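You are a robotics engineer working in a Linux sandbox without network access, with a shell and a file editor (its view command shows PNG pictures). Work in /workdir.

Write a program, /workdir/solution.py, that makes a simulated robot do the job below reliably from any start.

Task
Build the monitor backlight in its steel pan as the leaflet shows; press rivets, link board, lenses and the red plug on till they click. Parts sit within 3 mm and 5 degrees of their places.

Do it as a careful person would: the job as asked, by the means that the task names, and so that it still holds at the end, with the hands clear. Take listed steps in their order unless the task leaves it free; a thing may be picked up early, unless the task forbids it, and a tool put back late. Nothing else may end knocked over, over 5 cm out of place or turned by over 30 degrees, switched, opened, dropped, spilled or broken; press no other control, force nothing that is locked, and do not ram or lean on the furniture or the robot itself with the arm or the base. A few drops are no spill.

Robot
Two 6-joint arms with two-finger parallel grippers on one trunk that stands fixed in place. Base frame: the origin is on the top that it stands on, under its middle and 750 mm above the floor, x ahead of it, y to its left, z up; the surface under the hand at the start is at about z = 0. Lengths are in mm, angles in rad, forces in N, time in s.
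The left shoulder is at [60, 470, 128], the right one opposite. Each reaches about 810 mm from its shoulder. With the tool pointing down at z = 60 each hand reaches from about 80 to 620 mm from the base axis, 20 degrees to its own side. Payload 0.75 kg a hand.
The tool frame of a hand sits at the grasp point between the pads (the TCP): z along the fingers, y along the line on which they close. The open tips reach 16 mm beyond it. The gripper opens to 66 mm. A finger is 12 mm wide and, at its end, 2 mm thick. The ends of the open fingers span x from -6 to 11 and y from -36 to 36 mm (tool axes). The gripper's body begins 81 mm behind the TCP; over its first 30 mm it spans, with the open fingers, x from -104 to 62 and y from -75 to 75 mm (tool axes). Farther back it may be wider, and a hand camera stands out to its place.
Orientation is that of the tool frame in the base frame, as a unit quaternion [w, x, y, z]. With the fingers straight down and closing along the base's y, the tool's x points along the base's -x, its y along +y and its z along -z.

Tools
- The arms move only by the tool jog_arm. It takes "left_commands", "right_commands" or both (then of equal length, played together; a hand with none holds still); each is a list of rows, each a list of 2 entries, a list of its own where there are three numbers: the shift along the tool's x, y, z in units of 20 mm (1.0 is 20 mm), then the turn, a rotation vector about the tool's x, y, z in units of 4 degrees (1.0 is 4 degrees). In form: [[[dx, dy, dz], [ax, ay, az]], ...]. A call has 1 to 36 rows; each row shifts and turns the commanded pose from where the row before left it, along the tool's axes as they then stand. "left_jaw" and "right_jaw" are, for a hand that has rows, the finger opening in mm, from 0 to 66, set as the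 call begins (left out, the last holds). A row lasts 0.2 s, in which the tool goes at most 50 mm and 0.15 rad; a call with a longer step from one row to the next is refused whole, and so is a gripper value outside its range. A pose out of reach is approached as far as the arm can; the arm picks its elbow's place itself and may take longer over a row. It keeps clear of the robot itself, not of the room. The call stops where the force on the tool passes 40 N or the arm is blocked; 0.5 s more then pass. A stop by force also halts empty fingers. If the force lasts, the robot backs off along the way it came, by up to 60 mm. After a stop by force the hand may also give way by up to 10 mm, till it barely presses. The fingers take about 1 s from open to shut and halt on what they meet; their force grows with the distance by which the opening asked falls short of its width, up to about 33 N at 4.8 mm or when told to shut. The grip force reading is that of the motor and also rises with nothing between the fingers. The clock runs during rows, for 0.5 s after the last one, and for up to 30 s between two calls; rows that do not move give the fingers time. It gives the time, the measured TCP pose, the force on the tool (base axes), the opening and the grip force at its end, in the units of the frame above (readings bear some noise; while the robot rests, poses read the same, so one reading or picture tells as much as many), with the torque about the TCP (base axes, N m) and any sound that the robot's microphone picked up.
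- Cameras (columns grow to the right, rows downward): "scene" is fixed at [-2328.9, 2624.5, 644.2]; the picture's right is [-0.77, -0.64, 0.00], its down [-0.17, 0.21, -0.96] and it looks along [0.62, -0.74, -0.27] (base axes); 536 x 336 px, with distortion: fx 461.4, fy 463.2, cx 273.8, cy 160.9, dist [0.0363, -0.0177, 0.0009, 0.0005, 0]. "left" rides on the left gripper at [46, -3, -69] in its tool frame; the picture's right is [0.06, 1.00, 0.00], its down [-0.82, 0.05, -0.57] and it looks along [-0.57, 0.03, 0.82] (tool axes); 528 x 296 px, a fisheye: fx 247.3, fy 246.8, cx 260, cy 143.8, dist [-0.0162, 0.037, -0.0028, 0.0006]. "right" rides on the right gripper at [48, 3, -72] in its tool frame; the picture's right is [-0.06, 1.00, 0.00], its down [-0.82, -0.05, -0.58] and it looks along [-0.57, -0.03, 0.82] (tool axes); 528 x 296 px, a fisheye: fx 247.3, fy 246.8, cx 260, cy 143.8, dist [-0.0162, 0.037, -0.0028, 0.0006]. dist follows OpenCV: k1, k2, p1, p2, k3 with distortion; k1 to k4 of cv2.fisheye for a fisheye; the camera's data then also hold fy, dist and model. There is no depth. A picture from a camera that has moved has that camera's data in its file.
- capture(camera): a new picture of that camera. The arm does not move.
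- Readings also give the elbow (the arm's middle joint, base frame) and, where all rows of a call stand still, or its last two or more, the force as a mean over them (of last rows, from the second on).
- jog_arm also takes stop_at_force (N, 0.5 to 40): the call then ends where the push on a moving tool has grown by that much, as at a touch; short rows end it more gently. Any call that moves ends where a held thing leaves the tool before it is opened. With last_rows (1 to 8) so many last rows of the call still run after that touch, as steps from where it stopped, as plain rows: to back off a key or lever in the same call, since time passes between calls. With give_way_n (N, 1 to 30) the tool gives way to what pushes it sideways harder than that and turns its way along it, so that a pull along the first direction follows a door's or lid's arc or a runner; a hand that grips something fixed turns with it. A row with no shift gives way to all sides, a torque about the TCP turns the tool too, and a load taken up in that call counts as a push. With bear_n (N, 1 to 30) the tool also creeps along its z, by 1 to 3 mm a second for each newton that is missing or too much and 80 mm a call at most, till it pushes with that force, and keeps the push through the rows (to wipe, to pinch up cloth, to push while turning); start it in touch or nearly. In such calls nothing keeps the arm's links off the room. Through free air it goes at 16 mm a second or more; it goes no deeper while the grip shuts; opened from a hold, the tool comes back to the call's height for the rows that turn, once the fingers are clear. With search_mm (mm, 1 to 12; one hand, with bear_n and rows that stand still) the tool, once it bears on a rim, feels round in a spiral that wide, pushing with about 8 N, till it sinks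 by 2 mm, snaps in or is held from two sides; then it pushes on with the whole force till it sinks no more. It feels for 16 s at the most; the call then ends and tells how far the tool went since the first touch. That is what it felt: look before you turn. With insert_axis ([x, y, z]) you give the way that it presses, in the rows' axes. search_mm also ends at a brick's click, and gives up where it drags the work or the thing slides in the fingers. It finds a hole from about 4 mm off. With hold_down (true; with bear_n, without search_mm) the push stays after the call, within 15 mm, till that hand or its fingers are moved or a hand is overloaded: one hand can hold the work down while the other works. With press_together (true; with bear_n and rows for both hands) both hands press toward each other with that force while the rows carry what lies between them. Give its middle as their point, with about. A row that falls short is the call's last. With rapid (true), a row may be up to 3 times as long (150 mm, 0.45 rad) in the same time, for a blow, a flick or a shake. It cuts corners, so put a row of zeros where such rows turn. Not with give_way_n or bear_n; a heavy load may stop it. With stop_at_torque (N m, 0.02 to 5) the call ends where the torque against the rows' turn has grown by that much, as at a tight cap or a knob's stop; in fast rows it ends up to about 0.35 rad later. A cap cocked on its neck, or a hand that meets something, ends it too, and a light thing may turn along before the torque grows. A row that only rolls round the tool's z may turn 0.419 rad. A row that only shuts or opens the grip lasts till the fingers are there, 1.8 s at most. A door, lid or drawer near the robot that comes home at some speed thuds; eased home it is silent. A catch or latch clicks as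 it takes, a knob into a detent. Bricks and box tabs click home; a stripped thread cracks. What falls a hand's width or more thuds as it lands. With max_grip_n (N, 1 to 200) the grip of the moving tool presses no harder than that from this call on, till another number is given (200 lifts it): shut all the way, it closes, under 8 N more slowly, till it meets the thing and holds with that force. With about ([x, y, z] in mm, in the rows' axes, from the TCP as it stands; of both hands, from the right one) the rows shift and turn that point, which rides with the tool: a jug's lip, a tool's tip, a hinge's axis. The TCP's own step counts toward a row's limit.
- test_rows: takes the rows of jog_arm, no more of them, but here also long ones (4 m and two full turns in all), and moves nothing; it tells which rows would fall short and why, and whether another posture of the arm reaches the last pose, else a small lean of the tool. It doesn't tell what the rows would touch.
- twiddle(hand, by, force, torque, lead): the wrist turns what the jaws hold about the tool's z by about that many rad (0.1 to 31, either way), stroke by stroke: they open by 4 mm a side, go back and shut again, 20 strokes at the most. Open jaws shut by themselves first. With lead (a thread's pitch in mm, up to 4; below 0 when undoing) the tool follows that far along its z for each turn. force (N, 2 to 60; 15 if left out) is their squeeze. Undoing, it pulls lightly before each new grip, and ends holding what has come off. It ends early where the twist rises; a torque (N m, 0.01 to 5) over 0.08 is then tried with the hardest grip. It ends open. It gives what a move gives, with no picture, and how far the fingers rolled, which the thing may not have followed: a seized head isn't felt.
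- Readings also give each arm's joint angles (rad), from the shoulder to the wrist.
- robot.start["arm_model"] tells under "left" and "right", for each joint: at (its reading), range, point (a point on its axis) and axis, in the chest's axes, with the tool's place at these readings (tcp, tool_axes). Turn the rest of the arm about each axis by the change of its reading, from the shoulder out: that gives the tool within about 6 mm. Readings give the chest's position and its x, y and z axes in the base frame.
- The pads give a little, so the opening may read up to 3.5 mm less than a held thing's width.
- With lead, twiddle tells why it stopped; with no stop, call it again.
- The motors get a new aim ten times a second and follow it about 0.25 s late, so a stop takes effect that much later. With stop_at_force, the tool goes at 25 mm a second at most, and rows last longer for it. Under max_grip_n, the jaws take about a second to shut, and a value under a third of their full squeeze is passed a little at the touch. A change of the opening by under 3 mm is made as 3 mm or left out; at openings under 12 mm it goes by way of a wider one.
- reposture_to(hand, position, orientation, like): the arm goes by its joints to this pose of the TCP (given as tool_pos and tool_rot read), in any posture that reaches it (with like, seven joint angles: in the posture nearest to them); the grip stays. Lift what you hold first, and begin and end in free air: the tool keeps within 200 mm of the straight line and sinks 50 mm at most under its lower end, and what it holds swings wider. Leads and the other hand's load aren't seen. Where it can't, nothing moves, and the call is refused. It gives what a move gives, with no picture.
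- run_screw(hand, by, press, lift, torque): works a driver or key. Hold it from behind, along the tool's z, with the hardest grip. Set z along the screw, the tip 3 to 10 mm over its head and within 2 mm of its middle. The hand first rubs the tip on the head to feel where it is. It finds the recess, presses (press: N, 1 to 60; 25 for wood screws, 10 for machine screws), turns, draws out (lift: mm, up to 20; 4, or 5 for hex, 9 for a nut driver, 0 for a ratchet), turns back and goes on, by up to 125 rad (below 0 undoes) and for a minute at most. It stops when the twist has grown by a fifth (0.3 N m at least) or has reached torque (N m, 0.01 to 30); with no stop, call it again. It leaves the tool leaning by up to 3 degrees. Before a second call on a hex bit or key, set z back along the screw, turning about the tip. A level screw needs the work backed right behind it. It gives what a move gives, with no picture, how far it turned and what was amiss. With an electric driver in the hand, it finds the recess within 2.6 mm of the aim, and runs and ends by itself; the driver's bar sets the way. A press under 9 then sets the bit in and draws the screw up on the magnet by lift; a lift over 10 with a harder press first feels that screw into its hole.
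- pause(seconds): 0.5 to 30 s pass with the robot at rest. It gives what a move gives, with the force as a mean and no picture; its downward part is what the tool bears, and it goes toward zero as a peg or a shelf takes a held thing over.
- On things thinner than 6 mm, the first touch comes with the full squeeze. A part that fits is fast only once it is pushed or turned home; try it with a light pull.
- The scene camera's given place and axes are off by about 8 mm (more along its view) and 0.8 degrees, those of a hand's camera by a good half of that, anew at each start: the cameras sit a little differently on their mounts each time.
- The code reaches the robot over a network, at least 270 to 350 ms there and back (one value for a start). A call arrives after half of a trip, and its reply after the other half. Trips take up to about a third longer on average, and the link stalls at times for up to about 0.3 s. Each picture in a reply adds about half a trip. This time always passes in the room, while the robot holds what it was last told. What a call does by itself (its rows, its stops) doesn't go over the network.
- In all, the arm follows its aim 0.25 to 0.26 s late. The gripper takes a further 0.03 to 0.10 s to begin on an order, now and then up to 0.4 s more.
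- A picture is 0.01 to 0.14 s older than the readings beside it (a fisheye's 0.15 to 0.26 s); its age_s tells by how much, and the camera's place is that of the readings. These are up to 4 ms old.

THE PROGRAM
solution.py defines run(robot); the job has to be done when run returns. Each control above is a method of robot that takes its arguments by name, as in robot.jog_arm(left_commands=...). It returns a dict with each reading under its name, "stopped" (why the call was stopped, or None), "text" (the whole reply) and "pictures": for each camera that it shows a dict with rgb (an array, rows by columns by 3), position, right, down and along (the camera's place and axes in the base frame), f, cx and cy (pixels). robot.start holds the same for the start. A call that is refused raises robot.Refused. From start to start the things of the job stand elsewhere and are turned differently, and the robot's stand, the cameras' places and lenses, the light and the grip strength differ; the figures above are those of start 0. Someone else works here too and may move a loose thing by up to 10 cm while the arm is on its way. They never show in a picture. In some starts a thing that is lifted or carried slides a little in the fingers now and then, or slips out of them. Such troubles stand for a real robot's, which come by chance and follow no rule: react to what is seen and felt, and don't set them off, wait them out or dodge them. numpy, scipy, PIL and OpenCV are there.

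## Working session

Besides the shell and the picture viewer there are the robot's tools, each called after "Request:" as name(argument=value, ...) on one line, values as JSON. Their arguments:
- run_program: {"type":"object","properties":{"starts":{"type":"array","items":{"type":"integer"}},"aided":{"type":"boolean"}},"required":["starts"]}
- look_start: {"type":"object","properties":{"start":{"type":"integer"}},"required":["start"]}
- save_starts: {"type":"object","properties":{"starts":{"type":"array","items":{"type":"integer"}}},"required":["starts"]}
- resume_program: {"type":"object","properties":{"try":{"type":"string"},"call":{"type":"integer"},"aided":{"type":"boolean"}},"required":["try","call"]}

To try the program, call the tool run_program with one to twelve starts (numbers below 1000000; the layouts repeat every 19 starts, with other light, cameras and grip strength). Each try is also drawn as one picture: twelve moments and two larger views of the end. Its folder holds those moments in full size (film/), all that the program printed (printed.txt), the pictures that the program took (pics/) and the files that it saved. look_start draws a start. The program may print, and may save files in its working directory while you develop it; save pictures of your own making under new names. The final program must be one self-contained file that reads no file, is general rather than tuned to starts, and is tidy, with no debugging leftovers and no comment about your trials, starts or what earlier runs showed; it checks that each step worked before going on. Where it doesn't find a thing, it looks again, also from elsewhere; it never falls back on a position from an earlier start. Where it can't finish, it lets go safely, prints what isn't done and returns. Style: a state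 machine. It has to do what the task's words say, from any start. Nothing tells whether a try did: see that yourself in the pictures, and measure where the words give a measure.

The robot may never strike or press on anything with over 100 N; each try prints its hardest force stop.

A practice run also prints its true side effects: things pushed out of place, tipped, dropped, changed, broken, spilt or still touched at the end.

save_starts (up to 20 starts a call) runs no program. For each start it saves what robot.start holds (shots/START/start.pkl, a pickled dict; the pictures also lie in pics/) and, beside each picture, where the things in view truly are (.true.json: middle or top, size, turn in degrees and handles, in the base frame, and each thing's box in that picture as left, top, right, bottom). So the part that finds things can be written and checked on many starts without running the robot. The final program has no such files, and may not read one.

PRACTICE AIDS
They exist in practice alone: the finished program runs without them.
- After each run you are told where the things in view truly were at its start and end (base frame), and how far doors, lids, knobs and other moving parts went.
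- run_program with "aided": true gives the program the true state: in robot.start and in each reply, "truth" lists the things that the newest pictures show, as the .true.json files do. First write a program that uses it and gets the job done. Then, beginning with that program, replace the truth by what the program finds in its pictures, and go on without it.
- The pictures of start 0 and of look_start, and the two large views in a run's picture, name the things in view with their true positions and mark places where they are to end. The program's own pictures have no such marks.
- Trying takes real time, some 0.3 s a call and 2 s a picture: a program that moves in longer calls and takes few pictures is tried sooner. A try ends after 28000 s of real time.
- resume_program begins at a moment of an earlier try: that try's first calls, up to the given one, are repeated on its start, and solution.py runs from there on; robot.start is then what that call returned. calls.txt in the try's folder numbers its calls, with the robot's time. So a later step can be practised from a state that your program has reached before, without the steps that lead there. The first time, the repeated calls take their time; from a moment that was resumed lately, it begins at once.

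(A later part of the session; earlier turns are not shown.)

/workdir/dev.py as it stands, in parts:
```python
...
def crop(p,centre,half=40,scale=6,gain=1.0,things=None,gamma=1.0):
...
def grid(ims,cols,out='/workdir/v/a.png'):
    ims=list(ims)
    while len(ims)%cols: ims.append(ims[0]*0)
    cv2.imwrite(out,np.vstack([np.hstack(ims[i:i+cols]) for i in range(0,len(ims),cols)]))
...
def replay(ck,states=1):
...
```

```bash
cd /workdir; sed -n '141,$p' runs/028_start42/log.txt | cut -c1-150 | grep -v "^CHOOSE\|    pan \|    hand \|cord end" | head -260
```

```text
INSPECT rivet n=181 t=356.9
    seen rivet [-111.5 -354.     5. ] 0.95 0.85 106 [ 0.58 -0.81  0.06]
    belief [-113.3 -352.3    5.9] tilt 87 truth [0.3 0.3 0.1] 91 cpu 0.9
GRASP rivet n=185 t=369.9
    plan right True 1.55 [37, -50] 24.6 [-35.02 -87.69  18.07]
    pre 0.63 67 [ 0.79  0.67 -0.04]
    at [-0.02  0.97 -0.5 ]
    grip 10.4 11.6
ALIGN rivet n=194 t=384.9
    watch inf -33.92 1.3 150 [-0.51 -0.7  -0.5 ] 0.27
    load (0, 0, 0) 0.61 72 [-0.55 -0.1  -0.1 ] [ 0.11 -0.69 -0.35] [0.16 0.08 0.34]
    bearer 0.87 291 [ 0.55 -0.26  0.11] off [-0.29 -0.31  0.11]
    belief [-33.4 -89.2  31.1] tilt 1 truth [-0.6  0.2 -0.1] 4 cpu 0.4
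FIT rivet n=199 t=394.9
    tap [0. 0.] [ 3.2  -3.17  7.02]
    push 16 [ 3.12 -3.15  6.74] False
    tap [0. 0.] [-0.62  1.48  7.  ]
    push 16 [-0.64  1.48  6.79] False
    tap [0. 0.] [ 0.38 -0.18  3.2 ]
   [call 211]  {'heard': 'snap'}
    push 16 [ 0.45 -0.36  0.22] True
CHECK rivet n=214 t=417.3
    after 0.79 63 [ 0.61 -0.25 -0.18] True
    belief [-34.  -88.2  19.2] tilt 0 truth [-1.   0.2 -0.2] 0 cpu 0.2
INSPECT link board n=215 t=417.3
    seen link board [ -93. -224.   12.] 0.82 0.98 594 [-0.01 -0.    1.  ]
    seen link board [ -71.43 -268.86   12.  ] 0.31 0.17 300 [ 0.74  0.64 -0.22]
    belief [ -89.9 -224.8   15. ] tilt 0 truth [-0.1 -0.2 -0. ] 0 cpu 1.4
GRASP link board n=219 t=428.4
    plan right True 1.64 [30, 30] 31.2 [ 1.09 92.1  25.18]
    pre 0.98 183 [-0.01 -0.21 -0.05]
    at [-0.2   0.    0.18]
    grip 17.1 18.2
ALIGN link board n=228 t=443.1
    load (0, 0, 0) 0.78 231 [-0.46  0.39  0.07] [-0.22 -0.06  0.22] [0.05 0.05 0.09]
    belief [ 2.  90.9 35.9] tilt 0 truth [-0.   0.1  0.1] 0 cpu 0.3
FIT link board n=233 t=451.4
    tap [0. 0.] [-0.33  0.73  3.82]
   [call 237]  {'heard': 'snap'}
    push 16 [-0.06 -0.44 -0.88] True
CHECK link board n=240 t=463.0
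    after 0.93 204 [-0.15 -0.17 -0.22] True
    belief [ 0.1 91.7 26.5] tilt 0 truth [-0.1  0.3  0.5] 0 cpu 0.2
INSPECT lens n=241 t=463.0
    seen lens [102.  46.  12.] 0.97 0.97 70 [-0.09  0.08  0.99]
    belief [101.2  46.2  12. ] tilt 7 truth [-0.2 -0.2 -0. ] 0 cpu 1.0
GRASP lens n=247 t=477.4
    plan left True 0.27 [3, 10] 29.8 [34.21 45.61 18.16]
    pre 1.0 45 [-0.1  -0.02  0.07]
    at [ 0.29 -0.5  -0.96]
    grip 16.0 16.8
ALIGN lens n=256 t=490.8
    load (0, 0, 0) 0.66 74 [-1.27  0.51 -0.22] [ 0.03 -0.09 -0.08] [0.17 0.07 0.3 ]
    bearer 0.86 63 [-0.24 -0.19 -0.01] off [-0.11 -0.38  0.1 ]
    belief [34.4 46.  31.5] tilt 1 truth [-0.4 -0.   1.5] 6 cpu 0.3
FIT lens n=261 t=496.5
    tap [0. 0.] [-0.36 -0.39  0.38]
    push 16 [-0.24 -0.52 -0.16] False
    push 23 [-0.24 -0.62 -0.36] False
    push 13 [-0.09 -0.61 -0.16] False
    push 32 [-0.18 -0.8  -0.56] False
CHECK lens n=271 t=514.0
    after 0.67 54 [ 0.35 -0.19  0.03] False
    belief [34.2 45.2 23.2] tilt 0 truth [-1.2 -0.2  1.8] 0 cpu 0.1
PRESS lens n=272 t=514.0
    poke [-0.2  -1.51  1.7 ]
   [call 280]  {'heard': 'snap'}
    poke 23 [-0.58 -1.72  0.35] True
CHECK lens n=283 t=530.4
    after 0.67 51 [-0.78  0.17  0.89] True
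    belief [33.1 45.6 23.2] tilt 0 truth [-0.1 -0.6 -0.2] 0 cpu 0.2
INSPECT lens n=284 t=530.4
    seen lens [ 123. -313.   12.] 0.91 0.87 77 [-0.07 -0.04  1.  ]
    belief [ 123.  -314.    12.1] tilt 5 truth [-0.   0.  -0.1] 0 cpu 0.8
GRASP lens n=290 t=541.6
    plan right True 0.65 [-23, -20] 29.8 [-34.86  45.69  18.26]
    pre 0.89 56 [-0.15  0.02  0.17]
    at [-1.04  0.64  1.45]
    at [1.01 0.48 1.22]
    grip 15.7 16.8
ALIGN lens n=302 t=560.5
    load (0, 0, 0) 0.52 67 [-0.49 -0.14  0.01] [-0.12  5.59  0.3 ] [0.17 0.1  0.31]
    load (3, 0, 0) 0.29 77 [-0.53  0.23  0.18] [0.03 2.27 0.  ] [0.22 0.13 0.35]
    load (-3, 0, 0) 0.56 61 [ 2.22 -0.14  0.18] [-0.04  5.67  0.15] [0.16 0.07 0.32]
    load (0, 3, 0) 0.59 54 [-1.95 -0.51 -0.33] [ 0.06  2.75 -0.23] [0.17 0.12 0.35]
    load (0, 0, 3) 0.55 66 [-0.43 -0.17 -0.13] [-0.16 -1.49  0.34] [0.18 0.1  0.32]
    load (0, 0, -3) 0.45 64 [-0.56 -0.12  0.17] [-0.05 10.1   0.34] [0.16 0.09 0.3 ]
    load (0, 1, 7) 0.45 62 [-0.92 -0.21 -0.34] [-0.06 -4.36  0.3 ] [0.19 0.11 0.33]
    load (0, 1, -7) 0.43 63 [-0.14 -0.31 -0.35] [-0.08  0.92 -0.44] [0.22 0.1  0.34]
    bearer 0.86 151 [ 1.24  0.06 -0.01] off [ 0.4  -0.25  0.11]
    belief [-33.5  44.5  30.6] tilt 6 truth [-0.5 -0.5  0.4] 6 cpu 0.5
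FIT lens n=307 t=568.8
    tap [0. 0.] [0.41 1.22 0.76]
   [call 311]  {'heard': 'snap'}
    push 16 [-0.09  0.99 -1.11] True
CHECK lens n=314 t=579.8
    after 0.7 57 [0.3  0.45 0.15] True
    belief [-33.4  46.2  23.3] tilt 0 truth [-0.6 -0.2 -0.3] 0 cpu 0.2
INSPECT lens n=315 t=579.8
    seen lens [  72.   -276.57   12.  ] 0.97 1.0 66 [-0.11 -0.08  0.99]
    belief [  72.1 -276.8   11.6] tilt 8 truth [-0.1 -0.2  0.4] 0 cpu 0.9
GRASP lens n=319 t=588.2
    plan right True 0.62 [12, 20] 29.8 [33.54 -6.63 18.16]
    pre 1.0 31 [ 0.05 -0.18  0.17]
    at [ 0.17 -0.25 -0.47]
    grip 15.7 16.8
ALIGN lens n=328 t=601.6
    load (0, 0, 0) 0.66 68 [-0.1  -0.01 -0.54] [0.12 8.75 0.21] [0.2  0.08 0.32]
    bearer 0.85 178 [-0.42 -0.13 -0.01] off [-0.62 -0.5   0.08]
    belief [34.1 -6.8 32.3] tilt 9 truth [-0.1 -0.2  1.7] 10 cpu 0.3
FIT lens n=334 t=614.9
    tap [0. 0.] [-0.91  0.99 -0.38]
    push 16 [-0.89  1.23 -0.83] False
    push 23 [-0.95  1.42 -1.04] False
    push 13 [-0.94  1.22 -0.74] False
    push 32 [-1.13  1.45 -1.19] False
CHECK lens n=344 t=633.2
    after 0.82 56 [ 0.05 -0.19 -0.41] False
    belief [33.2 -7.  22.8] tilt 0 truth [-0.2  0.   2.2] 0 cpu 0.2
PRESS lens n=345 t=633.2
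    poke [-0.18 -0.5   1.87]
   [call 356]  {'heard': 'snap'}
    poke 23 [-0.64 -0.59  0.14] True
CHECK lens n=359 t=661.7
    after 0.69 52 [0.04 0.22 0.51] True
    belief [33.1 -6.6 23.2] tilt 0 truth [-0.1 -0.4 -0.2] 0 cpu 0.2
INSPECT lens n=360 t=661.7
    seen lens [  10.   -288.57   12.  ] 0.97 0.96 77 [-0.02 -0.06  1.  ]
    belief [  10.2 -288.9   11.9] tilt 4 truth [-0.2 -0.1  0.1] 0 cpu 1.1
GRASP lens n=366 t=673.5
    plan right True 0.33 [-13, -10] 29.8 [-34.22  -6.42  18.26]
    pre 1.0 49 [-0.07 -0.08  0.08]
    at [ 0.48 -0.17 -0.03]
    grip 15.7 16.8
ALIGN lens n=375 t=687.7
    load (0, 0, 0) 0.53 58 [ 0.32 -0.15  0.19] [-0.01  2.76 -0.19] [0.17 0.08 0.3 ]
    load (3, 0, 0) 0.48 62 [-2.46 -0.05  0.02] [-0.06  2.04  0.  ] [0.19 0.1  0.3 ]
    load (-3, 0, 0) 0.3 61 [-0.58  0.38 -0.1 ] [ 0.03  0.44 -0.2 ] [0.27 0.12 0.36]
    load (0, 3, 0) 0.58 50 [-0.77 -0.16 -0.51] [ 0.04 -2.01 -0.07] [0.22 0.08 0.32]
    load (0, 0, 3) 0.53 58 [ 0.39 -0.11  0.03] [-0.07 -3.39  0.01] [0.17 0.08 0.31]
    load (0, 0, -3) 0.39 57 [ 0.54 -0.14  0.13] [ 0.08  1.65 -0.14] [0.21 0.08 0.32]
    load (0, 1, 7) 0.57 58 [ 0.33 -0.09 -0.29] [ -0.16 -13.53   0.22] [0.17 0.08 0.33]
    load (0, 1, -7) 0.44 64 [ 0.14 -0.08 -0.29] [0.17 5.13 0.11] [0.21 0.08 0.32]
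    bearer 0.9 117 [ 0.34  0.59 -0.03] off [0.39 0.34 0.07]
    belief [-35.2  -6.6  30.5] tilt 3 truth [ 0.2 -0.4  0.5] 4 cpu 0.4
FIT lens n=380 t=695.2
    tap [0. 0.] [-0.69  0.74  0.9 ]
   [call 384]  {'heard': 'snap'}
    push 16 [-0.6   0.46 -0.83] True
CHECK lens n=387 t=705.9
    after 0.89 57 [-0.68 -0.32 -0.06] True
    belief [-34.6  -6.1  23.2] tilt 0 truth [-0.4  0.1 -0.2] 0 cpu 0.2
INSPECT lens n=388 t=705.9
    seen lens [100. -74.  12.] 0.96 0.91 96 [-0.02 -0.03  1.  ]
    seen lens [ 32.57 -64.    15.5 ] 0.84 0.58 93 [ 0.71  0.22 -0.67]
    belief [ 98.7 -75.4  12.9] tilt 2 truth [ 0.3  0.4 -0.9] 0 cpu 1.2
GRASP lens n=392 t=713.3
    plan right True 0.32 [-12, -10] 29.8 [ 32.97 -58.78  18.16]
    pre 1.0 54 [-0.28  0.02  0.18]
    at [ 0.7  -0.33  1.58]
    grip 15.7 16.8
ALIGN lens n=401 t=727.5
    load (0, 0, 0) 0.72 50 [-2.74  0.19 -0.35] [-0.08 -1.46 -0.  ] [0.16 0.07 0.31]
    bearer 0.82 142 [ 0.36  0.06 -0.02] off [-0.31 -0.44  0.07]
    belief [ 34.4 -56.6  33.6] tilt 2 truth [-0.4 -0.4  1.4] 3 cpu 0.3
FIT lens n=406 t=733.7
    tap [0. 0.] [0.06 0.28 1.25]
    push 16 [-0.03  0.6  -0.59] False
   [call 411]  {'heard': 'snap'}
    push 23 [ 0.13  0.48 -1.8 ] True
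CHECK lens n=414 t=746.0
    after 0.63 54 [-0.01 -0.14 -0.15] True
    belief [ 33.3 -58.8  23.2] tilt 0 truth [-0.3 -0.2 -0.2] 0 cpu 0.1
INSPECT lens n=415 t=746.0
    seen lens [  49.67 -312.33   12.  ] 0.91 0.92 74 [-0.11 -0.08  0.99]
    belief [  49.1 -314.    11.9] tilt 8 truth [-0.1 -0.   0.1] 0 cpu 0.8
GRASP lens n=419 t=753.6
    plan right True 0.24 [-8, 0] 29.8 [-33.99 -57.77  18.24]
    pre 0.96 46 [-0.18 -0.19  0.26]
    at [-0.9   0.67 -0.52]
    grip 15.7 16.8
ALIGN lens n=428 t=766.7
    load (0, 0, 0) 0.53 60 [0.31 0.07 0.41] [-0.06 -2.19  0.07] [0.16 0.07 0.29]
    load (3, 0, 0) 0.54 59 [-2.59  0.08  0.1 ] [-0.03 -3.12 -0.04] [0.16 0.09 0.3 ]
    load (-3, 0, 0) 0.28 60 [-0.94  0.38 -0.2 ] [ 0.13  0.84 -0.25] [0.26 0.11 0.34]
    load (0, 3, 0) 0.74 62 [-0.73  0.21 -0.3 ] [-0.14 -2.83 -0.16] [0.22 0.06 0.28]
    load (0, 0, 3) 0.57 63 [0.43 0.   0.11] [-0.05 -3.22  0.11] [0.17 0.06 0.32]
    load (0, 0, -3) 0.73 62 [0.25 0.36 0.45] [ 0.08 -1.36  0.19] [0.17 0.07 0.33]
    load (0, 1, 7) 0.6 58 [ 0.39  0.03 -0.25] [  0.   -12.85   0.  ] [0.17 0.07 0.34]
    load (0, 1, -7) 0.58 53 [-0.31  0.69 -0.26] [ 0.07 -0.6   0.08] [0.25 0.07 0.3 ]
    bearer 0.91 102 [-0.68 -0.   -0.01] off [-0.34  0.34  0.05]
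    belief [-34.5 -57.   27.9] tilt 3 truth [-0.5 -1.   2.1] 8 cpu 0.4
FIT lens n=433 t=774.1
    tap [0. 0.] [0.16 0.2  1.26]
    push 16 [ 0.    0.57 -2.54] False
   [call 438]  {'heard': 'snap'}
    push 23 [ 0.09  0.66 -3.44] True
CHECK lens n=441 t=786.2
    after 0.68 34 [-0.18 -0.79 -0.19] True
    belief [-34.9 -58.5  23.2] tilt 0 truth [-0.1 -0.5 -0.2] 0 cpu 0.2
INSPECT plug n=442 t=786.2
    seen plug [ 54.  145.6  12. ] 0.97 0.99 208 [ 0.3   0.95 -0.02]
    seen plug [ 68. 143.  12.] 0.59 0.4 237 [-0.03  0.03 -1.  ]
    belief [ 52.5 141.7  13.4] tilt 91 truth [-0.5  0.3 -0.4] 90 cpu 2.2
GRASP plug n=448 t=797.3
    plan left True 4.52 [-51, 40] 30.8 [ 0.03 91.67 34.98]
    pre 0.95 93 [-0.05 -0.16 -0.18]
    at [-0.68 -0.76 -0.17]
    grip 19.3 17.8
INSPECT plug n=459 t=817.8
    seen plug [ 55.83 143.83  12.  ] 0.96 0.94 211 [ 0.3   0.95 -0.01]
    seen plug [119.5  77.5  12. ] 0.54 0.33 215 [ 0.89 -0.43 -0.12]
    belief [ 51.1 139.8  13.5] tilt 91 truth [-0.1  0.2 -0.5] 90 cpu 2.5
GRASP plug n=463 t=830.1
    plan left True 4.21 [41, -50] 30.8 [ 0.03 91.67 34.98]
    pre 0.62 87 [ 0.15  0.   -0.04]
    at [ 0.35 -0.28 -0.01]
    grip 16.8 17.8
ALIGN plug n=472 t=847.5
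    watch inf -42.75 0.0 150 [ 0.86  0.09 -0.5 ] 0.18
    load (0, 0, 0) 0.85 105 [-0.48 -0.06  0.81] [-0.04 -2.07  0.12] [0.13 0.07 0.26]
    bearer 0.83 484 [-0.04  0.17  0.01] off [-0.19 -0.    0.01]
    belief [ 1.  94.  50.9] tilt 3 truth [ 0.  -1.   0.1] 1 cpu 0.3
FIT plug n=477 t=857.1
    tap [0. 0.] [0.09 1.72 5.39]
    push 16 [-0.11  1.47  2.62] False
   [call 482]  {'heard': 'snap'}
    push 23 [-0.35  1.07 -0.67] True
CHECK plug n=485 t=868.8
    after 0.96 93 [-0.12  0.64 -0.1 ] True
    belief [-0.2 92.4 37.9] tilt 0 truth [ 0.2 -0.4  0.1] 0 cpu 0.1
AUDIT plug n=486 t=868.8
    audit light bar 2 0.93 342 [-0.11  0.22  0.44]
    audit light bar 0 0.0 0 [0. 0. 0.]
INSPECT light bar n=490 t=878.1
    seen light bar [-34.  -18.   15.5] 0.33 0.51 472 [0.03 0.02 1.  ]
    seen light bar [-34.62   0.02  19.46] 0.35 0.93 283 [-0.02  0.    1.  ]
    belief [-34.3  -0.6  19.4] tilt 0 truth [-0.7  0.6 -0.4] 0 cpu 1.2
AUDIT light bar n=494 t=884.9
    audit light bar 2 0.95 340 [-0.09  0.04  0.39]
    audit light bar 0 0.0 0 [0. 0. 0.]
INSPECT light bar n=498 t=890.6
    seen light bar [-34.  -18.   15.5] 0.33 0.52 530 [-0.29  0.01  0.96]
    seen light bar [-34.33  -0.56  19.4 ] 0.35 0.92 284 [-0.02  0.    1.  ]
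    belief [-34.3  -0.5  19.4] tilt 0 truth [-0.7  0.5 -0.4] 0 cpu 1.2
AUDIT light bar n=502 t=897.6
    audit light bar 2 0.93 337 [-0.07  0.27  0.45]
    audit light bar 0 0.0 0 [0. 0. 0.]
INSPECT light bar n=506 t=903.5
    seen light bar [-34.  -18.   15.5] 0.33 0.53 528 [-0.12  0.01  0.99]
    seen light bar [-34.33  -0.54  19.4 ] 0.35 0.94 284 [-0.02  0.    1.  ]
    belief [-34.3  -0.5  19.4] tilt 0 truth [-0.7  0.5 -0.4] 0 cpu 1.2
AUDIT light bar n=510 t=910.4
FINISH light bar n=514 t=916.3
The backlight is built.
```

```bash
cd /workdir; awk '/^INSPECT rivet/{f=1} /^INSPECT link/{f=0} f' runs/028_start39/log.txt | cut -c1-170 | grep -v "^CHOOSE\|    pan \|    hand \|cord end" | head -200
```

```text
INSPECT rivet n=109 t=224.7
    seen rivet [ -18.67 -339.33    5.  ] 0.88 0.95 118 [-0.99  0.17 -0.02]
    belief [ -16.1 -339.1    6. ] tilt 91 truth [ 0.1  0.1 -0. ] 91 cpu 0.8
GRASP rivet n=115 t=237.5
    plan right True 2.56 [41, -50] 17.6 [ 33.6  -87.34  18.03]
    pre 0.75 77 [-0.03 -0.08 -0.1 ]
    at [ 0.63 -1.28  0.13]
    grip 10.2 11.6
ALIGN rivet n=124 t=255.6
    watch 4.16 62.14 0.0 210 [ 0.01 -0.87 -0.5 ] -0.41
    load (0, 0, 0) 0.46 114 [ 0.18 -0.64 -0.73] [  1.17 -19.4   -0.79] [0.1  0.07 0.17]
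    load (3, 0, 0) 0.29 124 [-1.29 -0.31  0.57] [-0.06  2.02 -0.08] [0.09 0.13 0.16]
    load (-3, 0, 0) 0.67 120 [ 2.74 -0.78 -1.88] [ 0.74 -8.02 -0.48] [0.07 0.07 0.13]
    load (0, 3, 0) 0.3 122 [ 1.58 -0.43 -2.36] [-0.26  2.94  0.53] [0.11 0.13 0.15]
    load (0, 0, 3) 0.76 121 [-0.36 -0.46 -0.85] [ -0.15 -11.33   0.2 ] [0.06 0.06 0.11]
    load (0, 0, -3) 0.73 119 [-0.48 -0.69 -1.12] [ 0.99  5.7  -0.58] [0.06 0.06 0.12]
    load (0, 1, 7) 0.41 123 [ 1.23 -0.27 -1.78] [ -0.1  -10.53   0.35] [0.09 0.08 0.17]
    load (0, 1, -7) 0.34 107 [ 0.1  -0.77  0.68] [ 0.81 -4.59 -0.16] [0.12 0.08 0.21]
    bearer 0.91 659 [-0.08  0.26  0.09] off [-0.53  0.68  0.09]
    belief [ 32.2 -85.4  30.5] tilt 2 truth [-0.2 -0.6 -0.5] 2 cpu 0.9
FIT rivet n=133 t=273.3
    tap [0. 0.] [ 0.08 -0.3   5.12]
    push 16 [ 0.17 -0.92  1.78] False
   [call 138] stopped in row 2 (right hand): the held thing left the tool; the commanded pose is now the measured one {'heard': 'snap', 'stopped in row 2 (right hand)': '
Fit was interrupted: stopped in row 2 (right hand): the held thing left the tool; the commanded pose is now the measured one
RECOVER rivet n=138 t=282.4
INSPECT rivet n=141 t=287.6
    seen rivet [  45.69 -100.51   18.67] 0.35 0.1 106 [ 0.06 -0.04  1.  ]
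    belief [  45.7 -100.5   18.7] tilt 5 truth [-12.7  11.5   0.3] 0 cpu 0.5
SURVEY  n=145 t=294.1
    seen rivet [  76.67 -185.33   15.5 ] 0.56 0.72 75 [-0.02 -0.03 -1.  ]
    seen rivet [-74.67 -96.67  12.  ] 0.37 0.38 74 [ 0.48 -0.44  0.76]
    seen rivet [ 56. 118.  12.] 0.35 0.49 107 [-0.06 -0.95  0.3 ]
    seen rivet [ -20.  -250.    16.7] 0.35 0.38 53 [0.06 0.08 1.  ]
    seen rivet [ -20.  -200.    16.7] 0.35 0.25 68 [ 0.   -0.02  1.  ]
    parts link(-90,-225) plug(53,141) lens(6,-289) lens(-42,-170) lens(128,-308) lens(129,74) lens(102,-258) lens(30,-330) rive(79,-184) rive(75,-188) cpu 3.0
INSPECT rivet n=163 t=325.2
    seen rivet [  33.6 -102.8   15.5] 0.67 0.54 46 [0.04 0.67 0.74]
    seen rivet [  78.98 -183.74   13.47] 0.35 0.73 62 [-0.74 -0.67  0.01]
    belief [  78.9 -184.    12.9] tilt 90 truth [0.1 0.  0.1] 91 cpu 0.7
GRASP rivet n=169 t=340.4
INSPECT rivet n=169 t=340.4
    seen rivet [  57. -118.   12.] 0.71 0.52 52 [-0.91 -0.34  0.25]
    seen rivet [ 30.67 -78.67  15.5 ] 0.68 0.3 47 [ 0.41 -0.88 -0.24]
    seen rivet [  74.52 -188.33   21.08] 0.35 0.42 132 [ 0.03  0.21 -0.98]
    belief [  60.6 -123.1   21. ] tilt 75 truth [-27.6  34.1  -2. ] 0 cpu 0.9
INSPECT rivet n=173 t=350.0
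    seen rivet [ 72.67 -96.67  12.  ] 0.7 0.41 110 [ 0.18 -0.2  -0.96]
    seen rivet [ 34.  -81.   15.5] 0.62 0.7 122 [ 0.01 -0.06 -1.  ]
    seen rivet [  60.61 -123.15   21.04] 0.35 0.33 135 [-0.94 -0.29  0.2 ]
    belief [ 33.5 -87.6  25.3] tilt 177 truth [-0.5 -1.4 -6.3] 0 cpu 1.5
INSPECT rivet n=177 t=358.1
    seen rivet [ 33.47 -87.59  25.29] 0.35 0.73 165 [ 0.02  0.   -1.  ]
    belief [ 33.4 -88.1  26. ] tilt 179 truth [-0.4 -0.9 -7. ] 0 cpu 0.6
GRASP rivet n=181 t=368.6
    plan right False 7.37 [-49, 40] 24.6 [   0.87 -165.5    12.78]
    pre 0.68 99 [-0.35  0.13 -0.01]
    at [-0.38  0.62  1.19]
    grip 10.5 11.6
LAY rivet n=190 t=384.9
   [call 191]  {'heard': 'pop'}
    laid [-1.19  0.06  0.14]
INSPECT rivet n=200 t=403.8
    seen rivet [  75.33 -185.33   15.5 ] 0.73 0.62 69 [ 0.94 -0.3  -0.17]
    seen rivet [  -5. -165.   12.] 0.7 0.65 126 [ 0.86 -0.5  -0.03]
    belief [  -5.9 -161.6    9.1] tilt 92 truth [-0.1 -0.4  3.9] 91 cpu 1.1
GRASP rivet n=204 t=414.3
INSPECT rivet n=204 t=414.3
    seen rivet [  58. -118.   12.] 0.76 0.56 108 [-0.01  0.88  0.47]
    seen rivet [  77.33 -188.67   12.  ] 0.67 0.74 125 [-0.74 -0.67 -0.04]
    belief [  79.  -183.7   13.6] tilt 92 truth [-0.  -0.3 -0.6] 91 cpu 1.3
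GRASP rivet n=208 t=424.1
    plan right False 5.9 [-2, 0] 24.6 [  59.5  -209.13   12.78]
    pre 0.77 77 [-0.01  0.23 -0.05]
    at [0.95 0.58 1.74]
    at [1.69 1.56 2.09]
    at [-0.77  0.04  0.76]
    grip 10.5 11.6
LAY rivet n=223 t=450.9
    laid [-0.11 -0.37  1.16]
INSPECT rivet n=233 t=467.8
    seen rivet [  61.33 -216.33   12.  ] 0.63 0.58 124 [ 0.48 -0.88  0.06]
    belief [  60.1 -211.    13. ] tilt 86 truth [-0.1  0.  -0. ] 91 cpu 0.9
GRASP rivet n=237 t=475.0
    plan right True 1.55 [36, -50] 24.6 [ 33.51 -87.26  18.15]
    pre 0.7 76 [-0.08  0.33 -0.08]
    at [-0.49  1.39  0.22]
    grip 10.5 11.6
ALIGN rivet n=246 t=492.1
    watch 4.16 62.42 0.0 210 [ 0.01 -0.87 -0.5 ] -0.41
    load (0, 0, 0) 0.63 126 [ 0.62  0.5  -0.38] [-0.09  3.92 -0.  ] [0.09 0.07 0.15]
    bearer 0.4 637 [-0.86  0.25  0.03] off [-1.39  0.92  0.12]
    belief [ 36.4 -90.5  33.3] tilt 4 truth [-0.4  0.5  0.7] 4 cpu 0.7
FIT rivet n=255 t=512.4
    tap [0. 0.] [ 1.74 -0.27 13.64]
    push 16 [ 1.7  -0.15 13.75] False
    tap [0. 0.] [ 1.39 -0.11 13.52]
    push 16 [ 1.22  0.01 13.6 ] False
    tap [0. 0.] [ 1.39  0.33 13.73]
    push 16 [ 1.09  0.45 13.86] False
    tap [0. 0.] [ 0.07  1.33 13.55]
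    push 16 [-0.2   1.26 13.58] False
    tap [0. 0.] [-1.17  0.23 13.21]
    push 16 [-0.96 -1.42  0.8 ] False
    push 23 [-1.05 -1.63  0.74] False
    push 13 [-0.91 -1.4   0.78] False
    push 32 [-1.18 -1.8   0.67] False
CHECK rivet n=281 t=554.8
    after 0.83 77 [-0.6  -0.66  0.53] False
    belief [ 33.1 -88.4  19.8] tilt 0 truth [-0.1 -0.6  1.2] 0 cpu 0.2
PRESS rivet n=282 t=554.8
    poke [-1.22  0.93  1.94]
   [call 290]  {'heard': 'snap'}
    poke 23 [-1.24  0.92  0.45] True
CHECK rivet n=293 t=574.8
    after 0.83 48 [ 0.19 -0.89 -0.27] True
    belief [ 33.9 -88.6  19.3] tilt 0 truth [-0.9 -0.4 -0.3] 0 cpu 0.2
INSPECT rivet n=294 t=574.8
    seen rivet [  -3. -165.   12.] 0.84 0.64 135 [ 0.85 -0.52 -0.01]
    seen rivet [ -31.  -101.    15.5] 0.7 0.55 44 [ 0.01 -0.58 -0.82]
    belief [  -5.5 -161.4   12.7] tilt 90 truth [-0.5 -0.6  0.3] 91 cpu 1.2
GRASP rivet n=298 t=582.8
    plan right True 1.6 [-50, 40] 24.6 [-33.11 -88.58  18.16]
    pre 0.96 74 [-0.78  0.23  0.22]
    at [-1.5   0.62  0.27]
    grip 10.5 11.6
ALIGN rivet n=307 t=600.9
    watch 3.35 59.54 0.0 180 [ 0.83 -0.31 -0.47] 0.23
    load (0, 0, 0) 0.73 126 [-1.05 -0.16 -1.9 ] [-1.25 -5.15 -1.01] [0.06 0.05 0.1 ]
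    bearer 0.89 585 [ 1.    0.27 -0.04] off [ 0.83  0.55 -0.04]
    belief [-32.3 -89.8  31.1] tilt 5 truth [-1.7 -0.2 -0.1] 1 cpu 0.6
LAY rivet n=316 t=622.1
    laid [-1.28 -0.17 -0.39]
INSPECT rivet n=326 t=642.0
    seen rivet [  -3.71 -164.86   12.  ] 0.65 0.77 122 [ 0.86 -0.51  0.  ]
    seen rivet [ -36.67 -208.67   12.  ] 0.55 0.23 53 [ 0.95  0.32 -0.06]
    belief [  -6.3 -162.5   13.4] tilt 90 truth [-0.7 -0.5 -0.4] 91 cpu 1.1
GRASP rivet n=330 t=649.5
    plan right True 1.61 [40, -50] 24.6 [-33.18 -87.87  18.24]
    pre 0.78 72 [-0.44 -0.04 -0.03]
    at [-0.21  0.84 -1.31]
    grip 10.5 11.6
ALIGN rivet n=339 t=667.7
    watch inf -18.31 1.3 150 [-0.5  -0.71 -0.5 ] 0.13
    load (0, 0, 0) 0.39 96 [ 0.83 -0.32 -0.14] [ 0.24 -5.27 -1.18] [0.16 0.06 0.33]
    load (3, 0, 0) 0.42 99 [-1.63 -0.05 -0.04] [-0.13 -0.13  0.65] [0.13 0.07 0.31]
    load (-3, 0, 0) 0.66 92 [ 1.5  -0.07 -0.51] [-0.06 -7.81 -0.06] [0.13 0.05 0.27]
    load (0, 3, 0) 0.31 90 [ 0.26 -0.22  0.29] [-0.04  1.06  0.28] [0.16 0.11 0.35]
    load (0, 0, 3) 0.53 76 [-0.99 -0.49  0.6 ] [ 0.13 -2.87 -0.99] [0.18 0.07 0.33]
    load (0, 0, -3) 0.55 93 [ 0.41 -0.11 -0.04] [  0.49 -10.51  -1.23] [0.14 0.05 0.32]
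    load (0, 1, 7) 0.54 76 [-0.1  -0.56  0.1 ] [ 0.05 -5.52 -0.22] [0.16 0.09 0.3 ]
    load (0, 1, -7) 0.54 89 [ 0.31 -0.13 -0.28] [ 0.42  1.7  -0.87] [0.14 0.05 0.32]
    bearer 0.8 226 [-0.13 -0.28  0.06] off [0.69 0.27 0.02]
    belief [-32.2 -89.2  34.9] tilt 8 truth [-0.8  0.2 -0.9] 1 cpu 0.6
FIT rivet n=344 t=678.2
    tap [0. 0.] [1.27 0.14 4.31]
    push 16 [ 0.08 -0.31  3.63] False
    push 23 [ 0.7  -0.75  1.25] False
   [call 350]  {'heard': 'snap'}
    push 13 [ 0.45 -0.4   0.86] True
CHECK rivet n=353 t=695.1
    after 0.91 53 [-0.21 -0.7  -0.48] True
    belief [-33.4 -88.7  19.2] tilt 0 truth [-0.6  0.7 -0.2] 0 cpu 0.1
```

```bash
cd /workdir; cat > t30.py <<'E'
from dev import *
ims=[]
for ck,pts in (('runs/028_start42/ck110_INSPECT.pkl',[(61,-124,14)]),('runs/028_start42/ck135_INSPECT.pkl',[(33,-104,15),(27,-168,13)]),('runs/028_start39/ck169_INSPECT.pkl',[(57,-118,13)]),('runs/028_start39/ck200_INSPECT.pkl',[(-5,-163,13)]),('runs/028_start39/ck233_INSPECT.pkl',[(60,-211,13)])):
    job=replay(ck)
    for q in pts:
        for p in job.seen: ims.append(crop(p,q,40,4,gamma=.6))
grid(ims,4)
E
python3 t30.py | grep -v "seen\|->"
```

```text
(no output)
```

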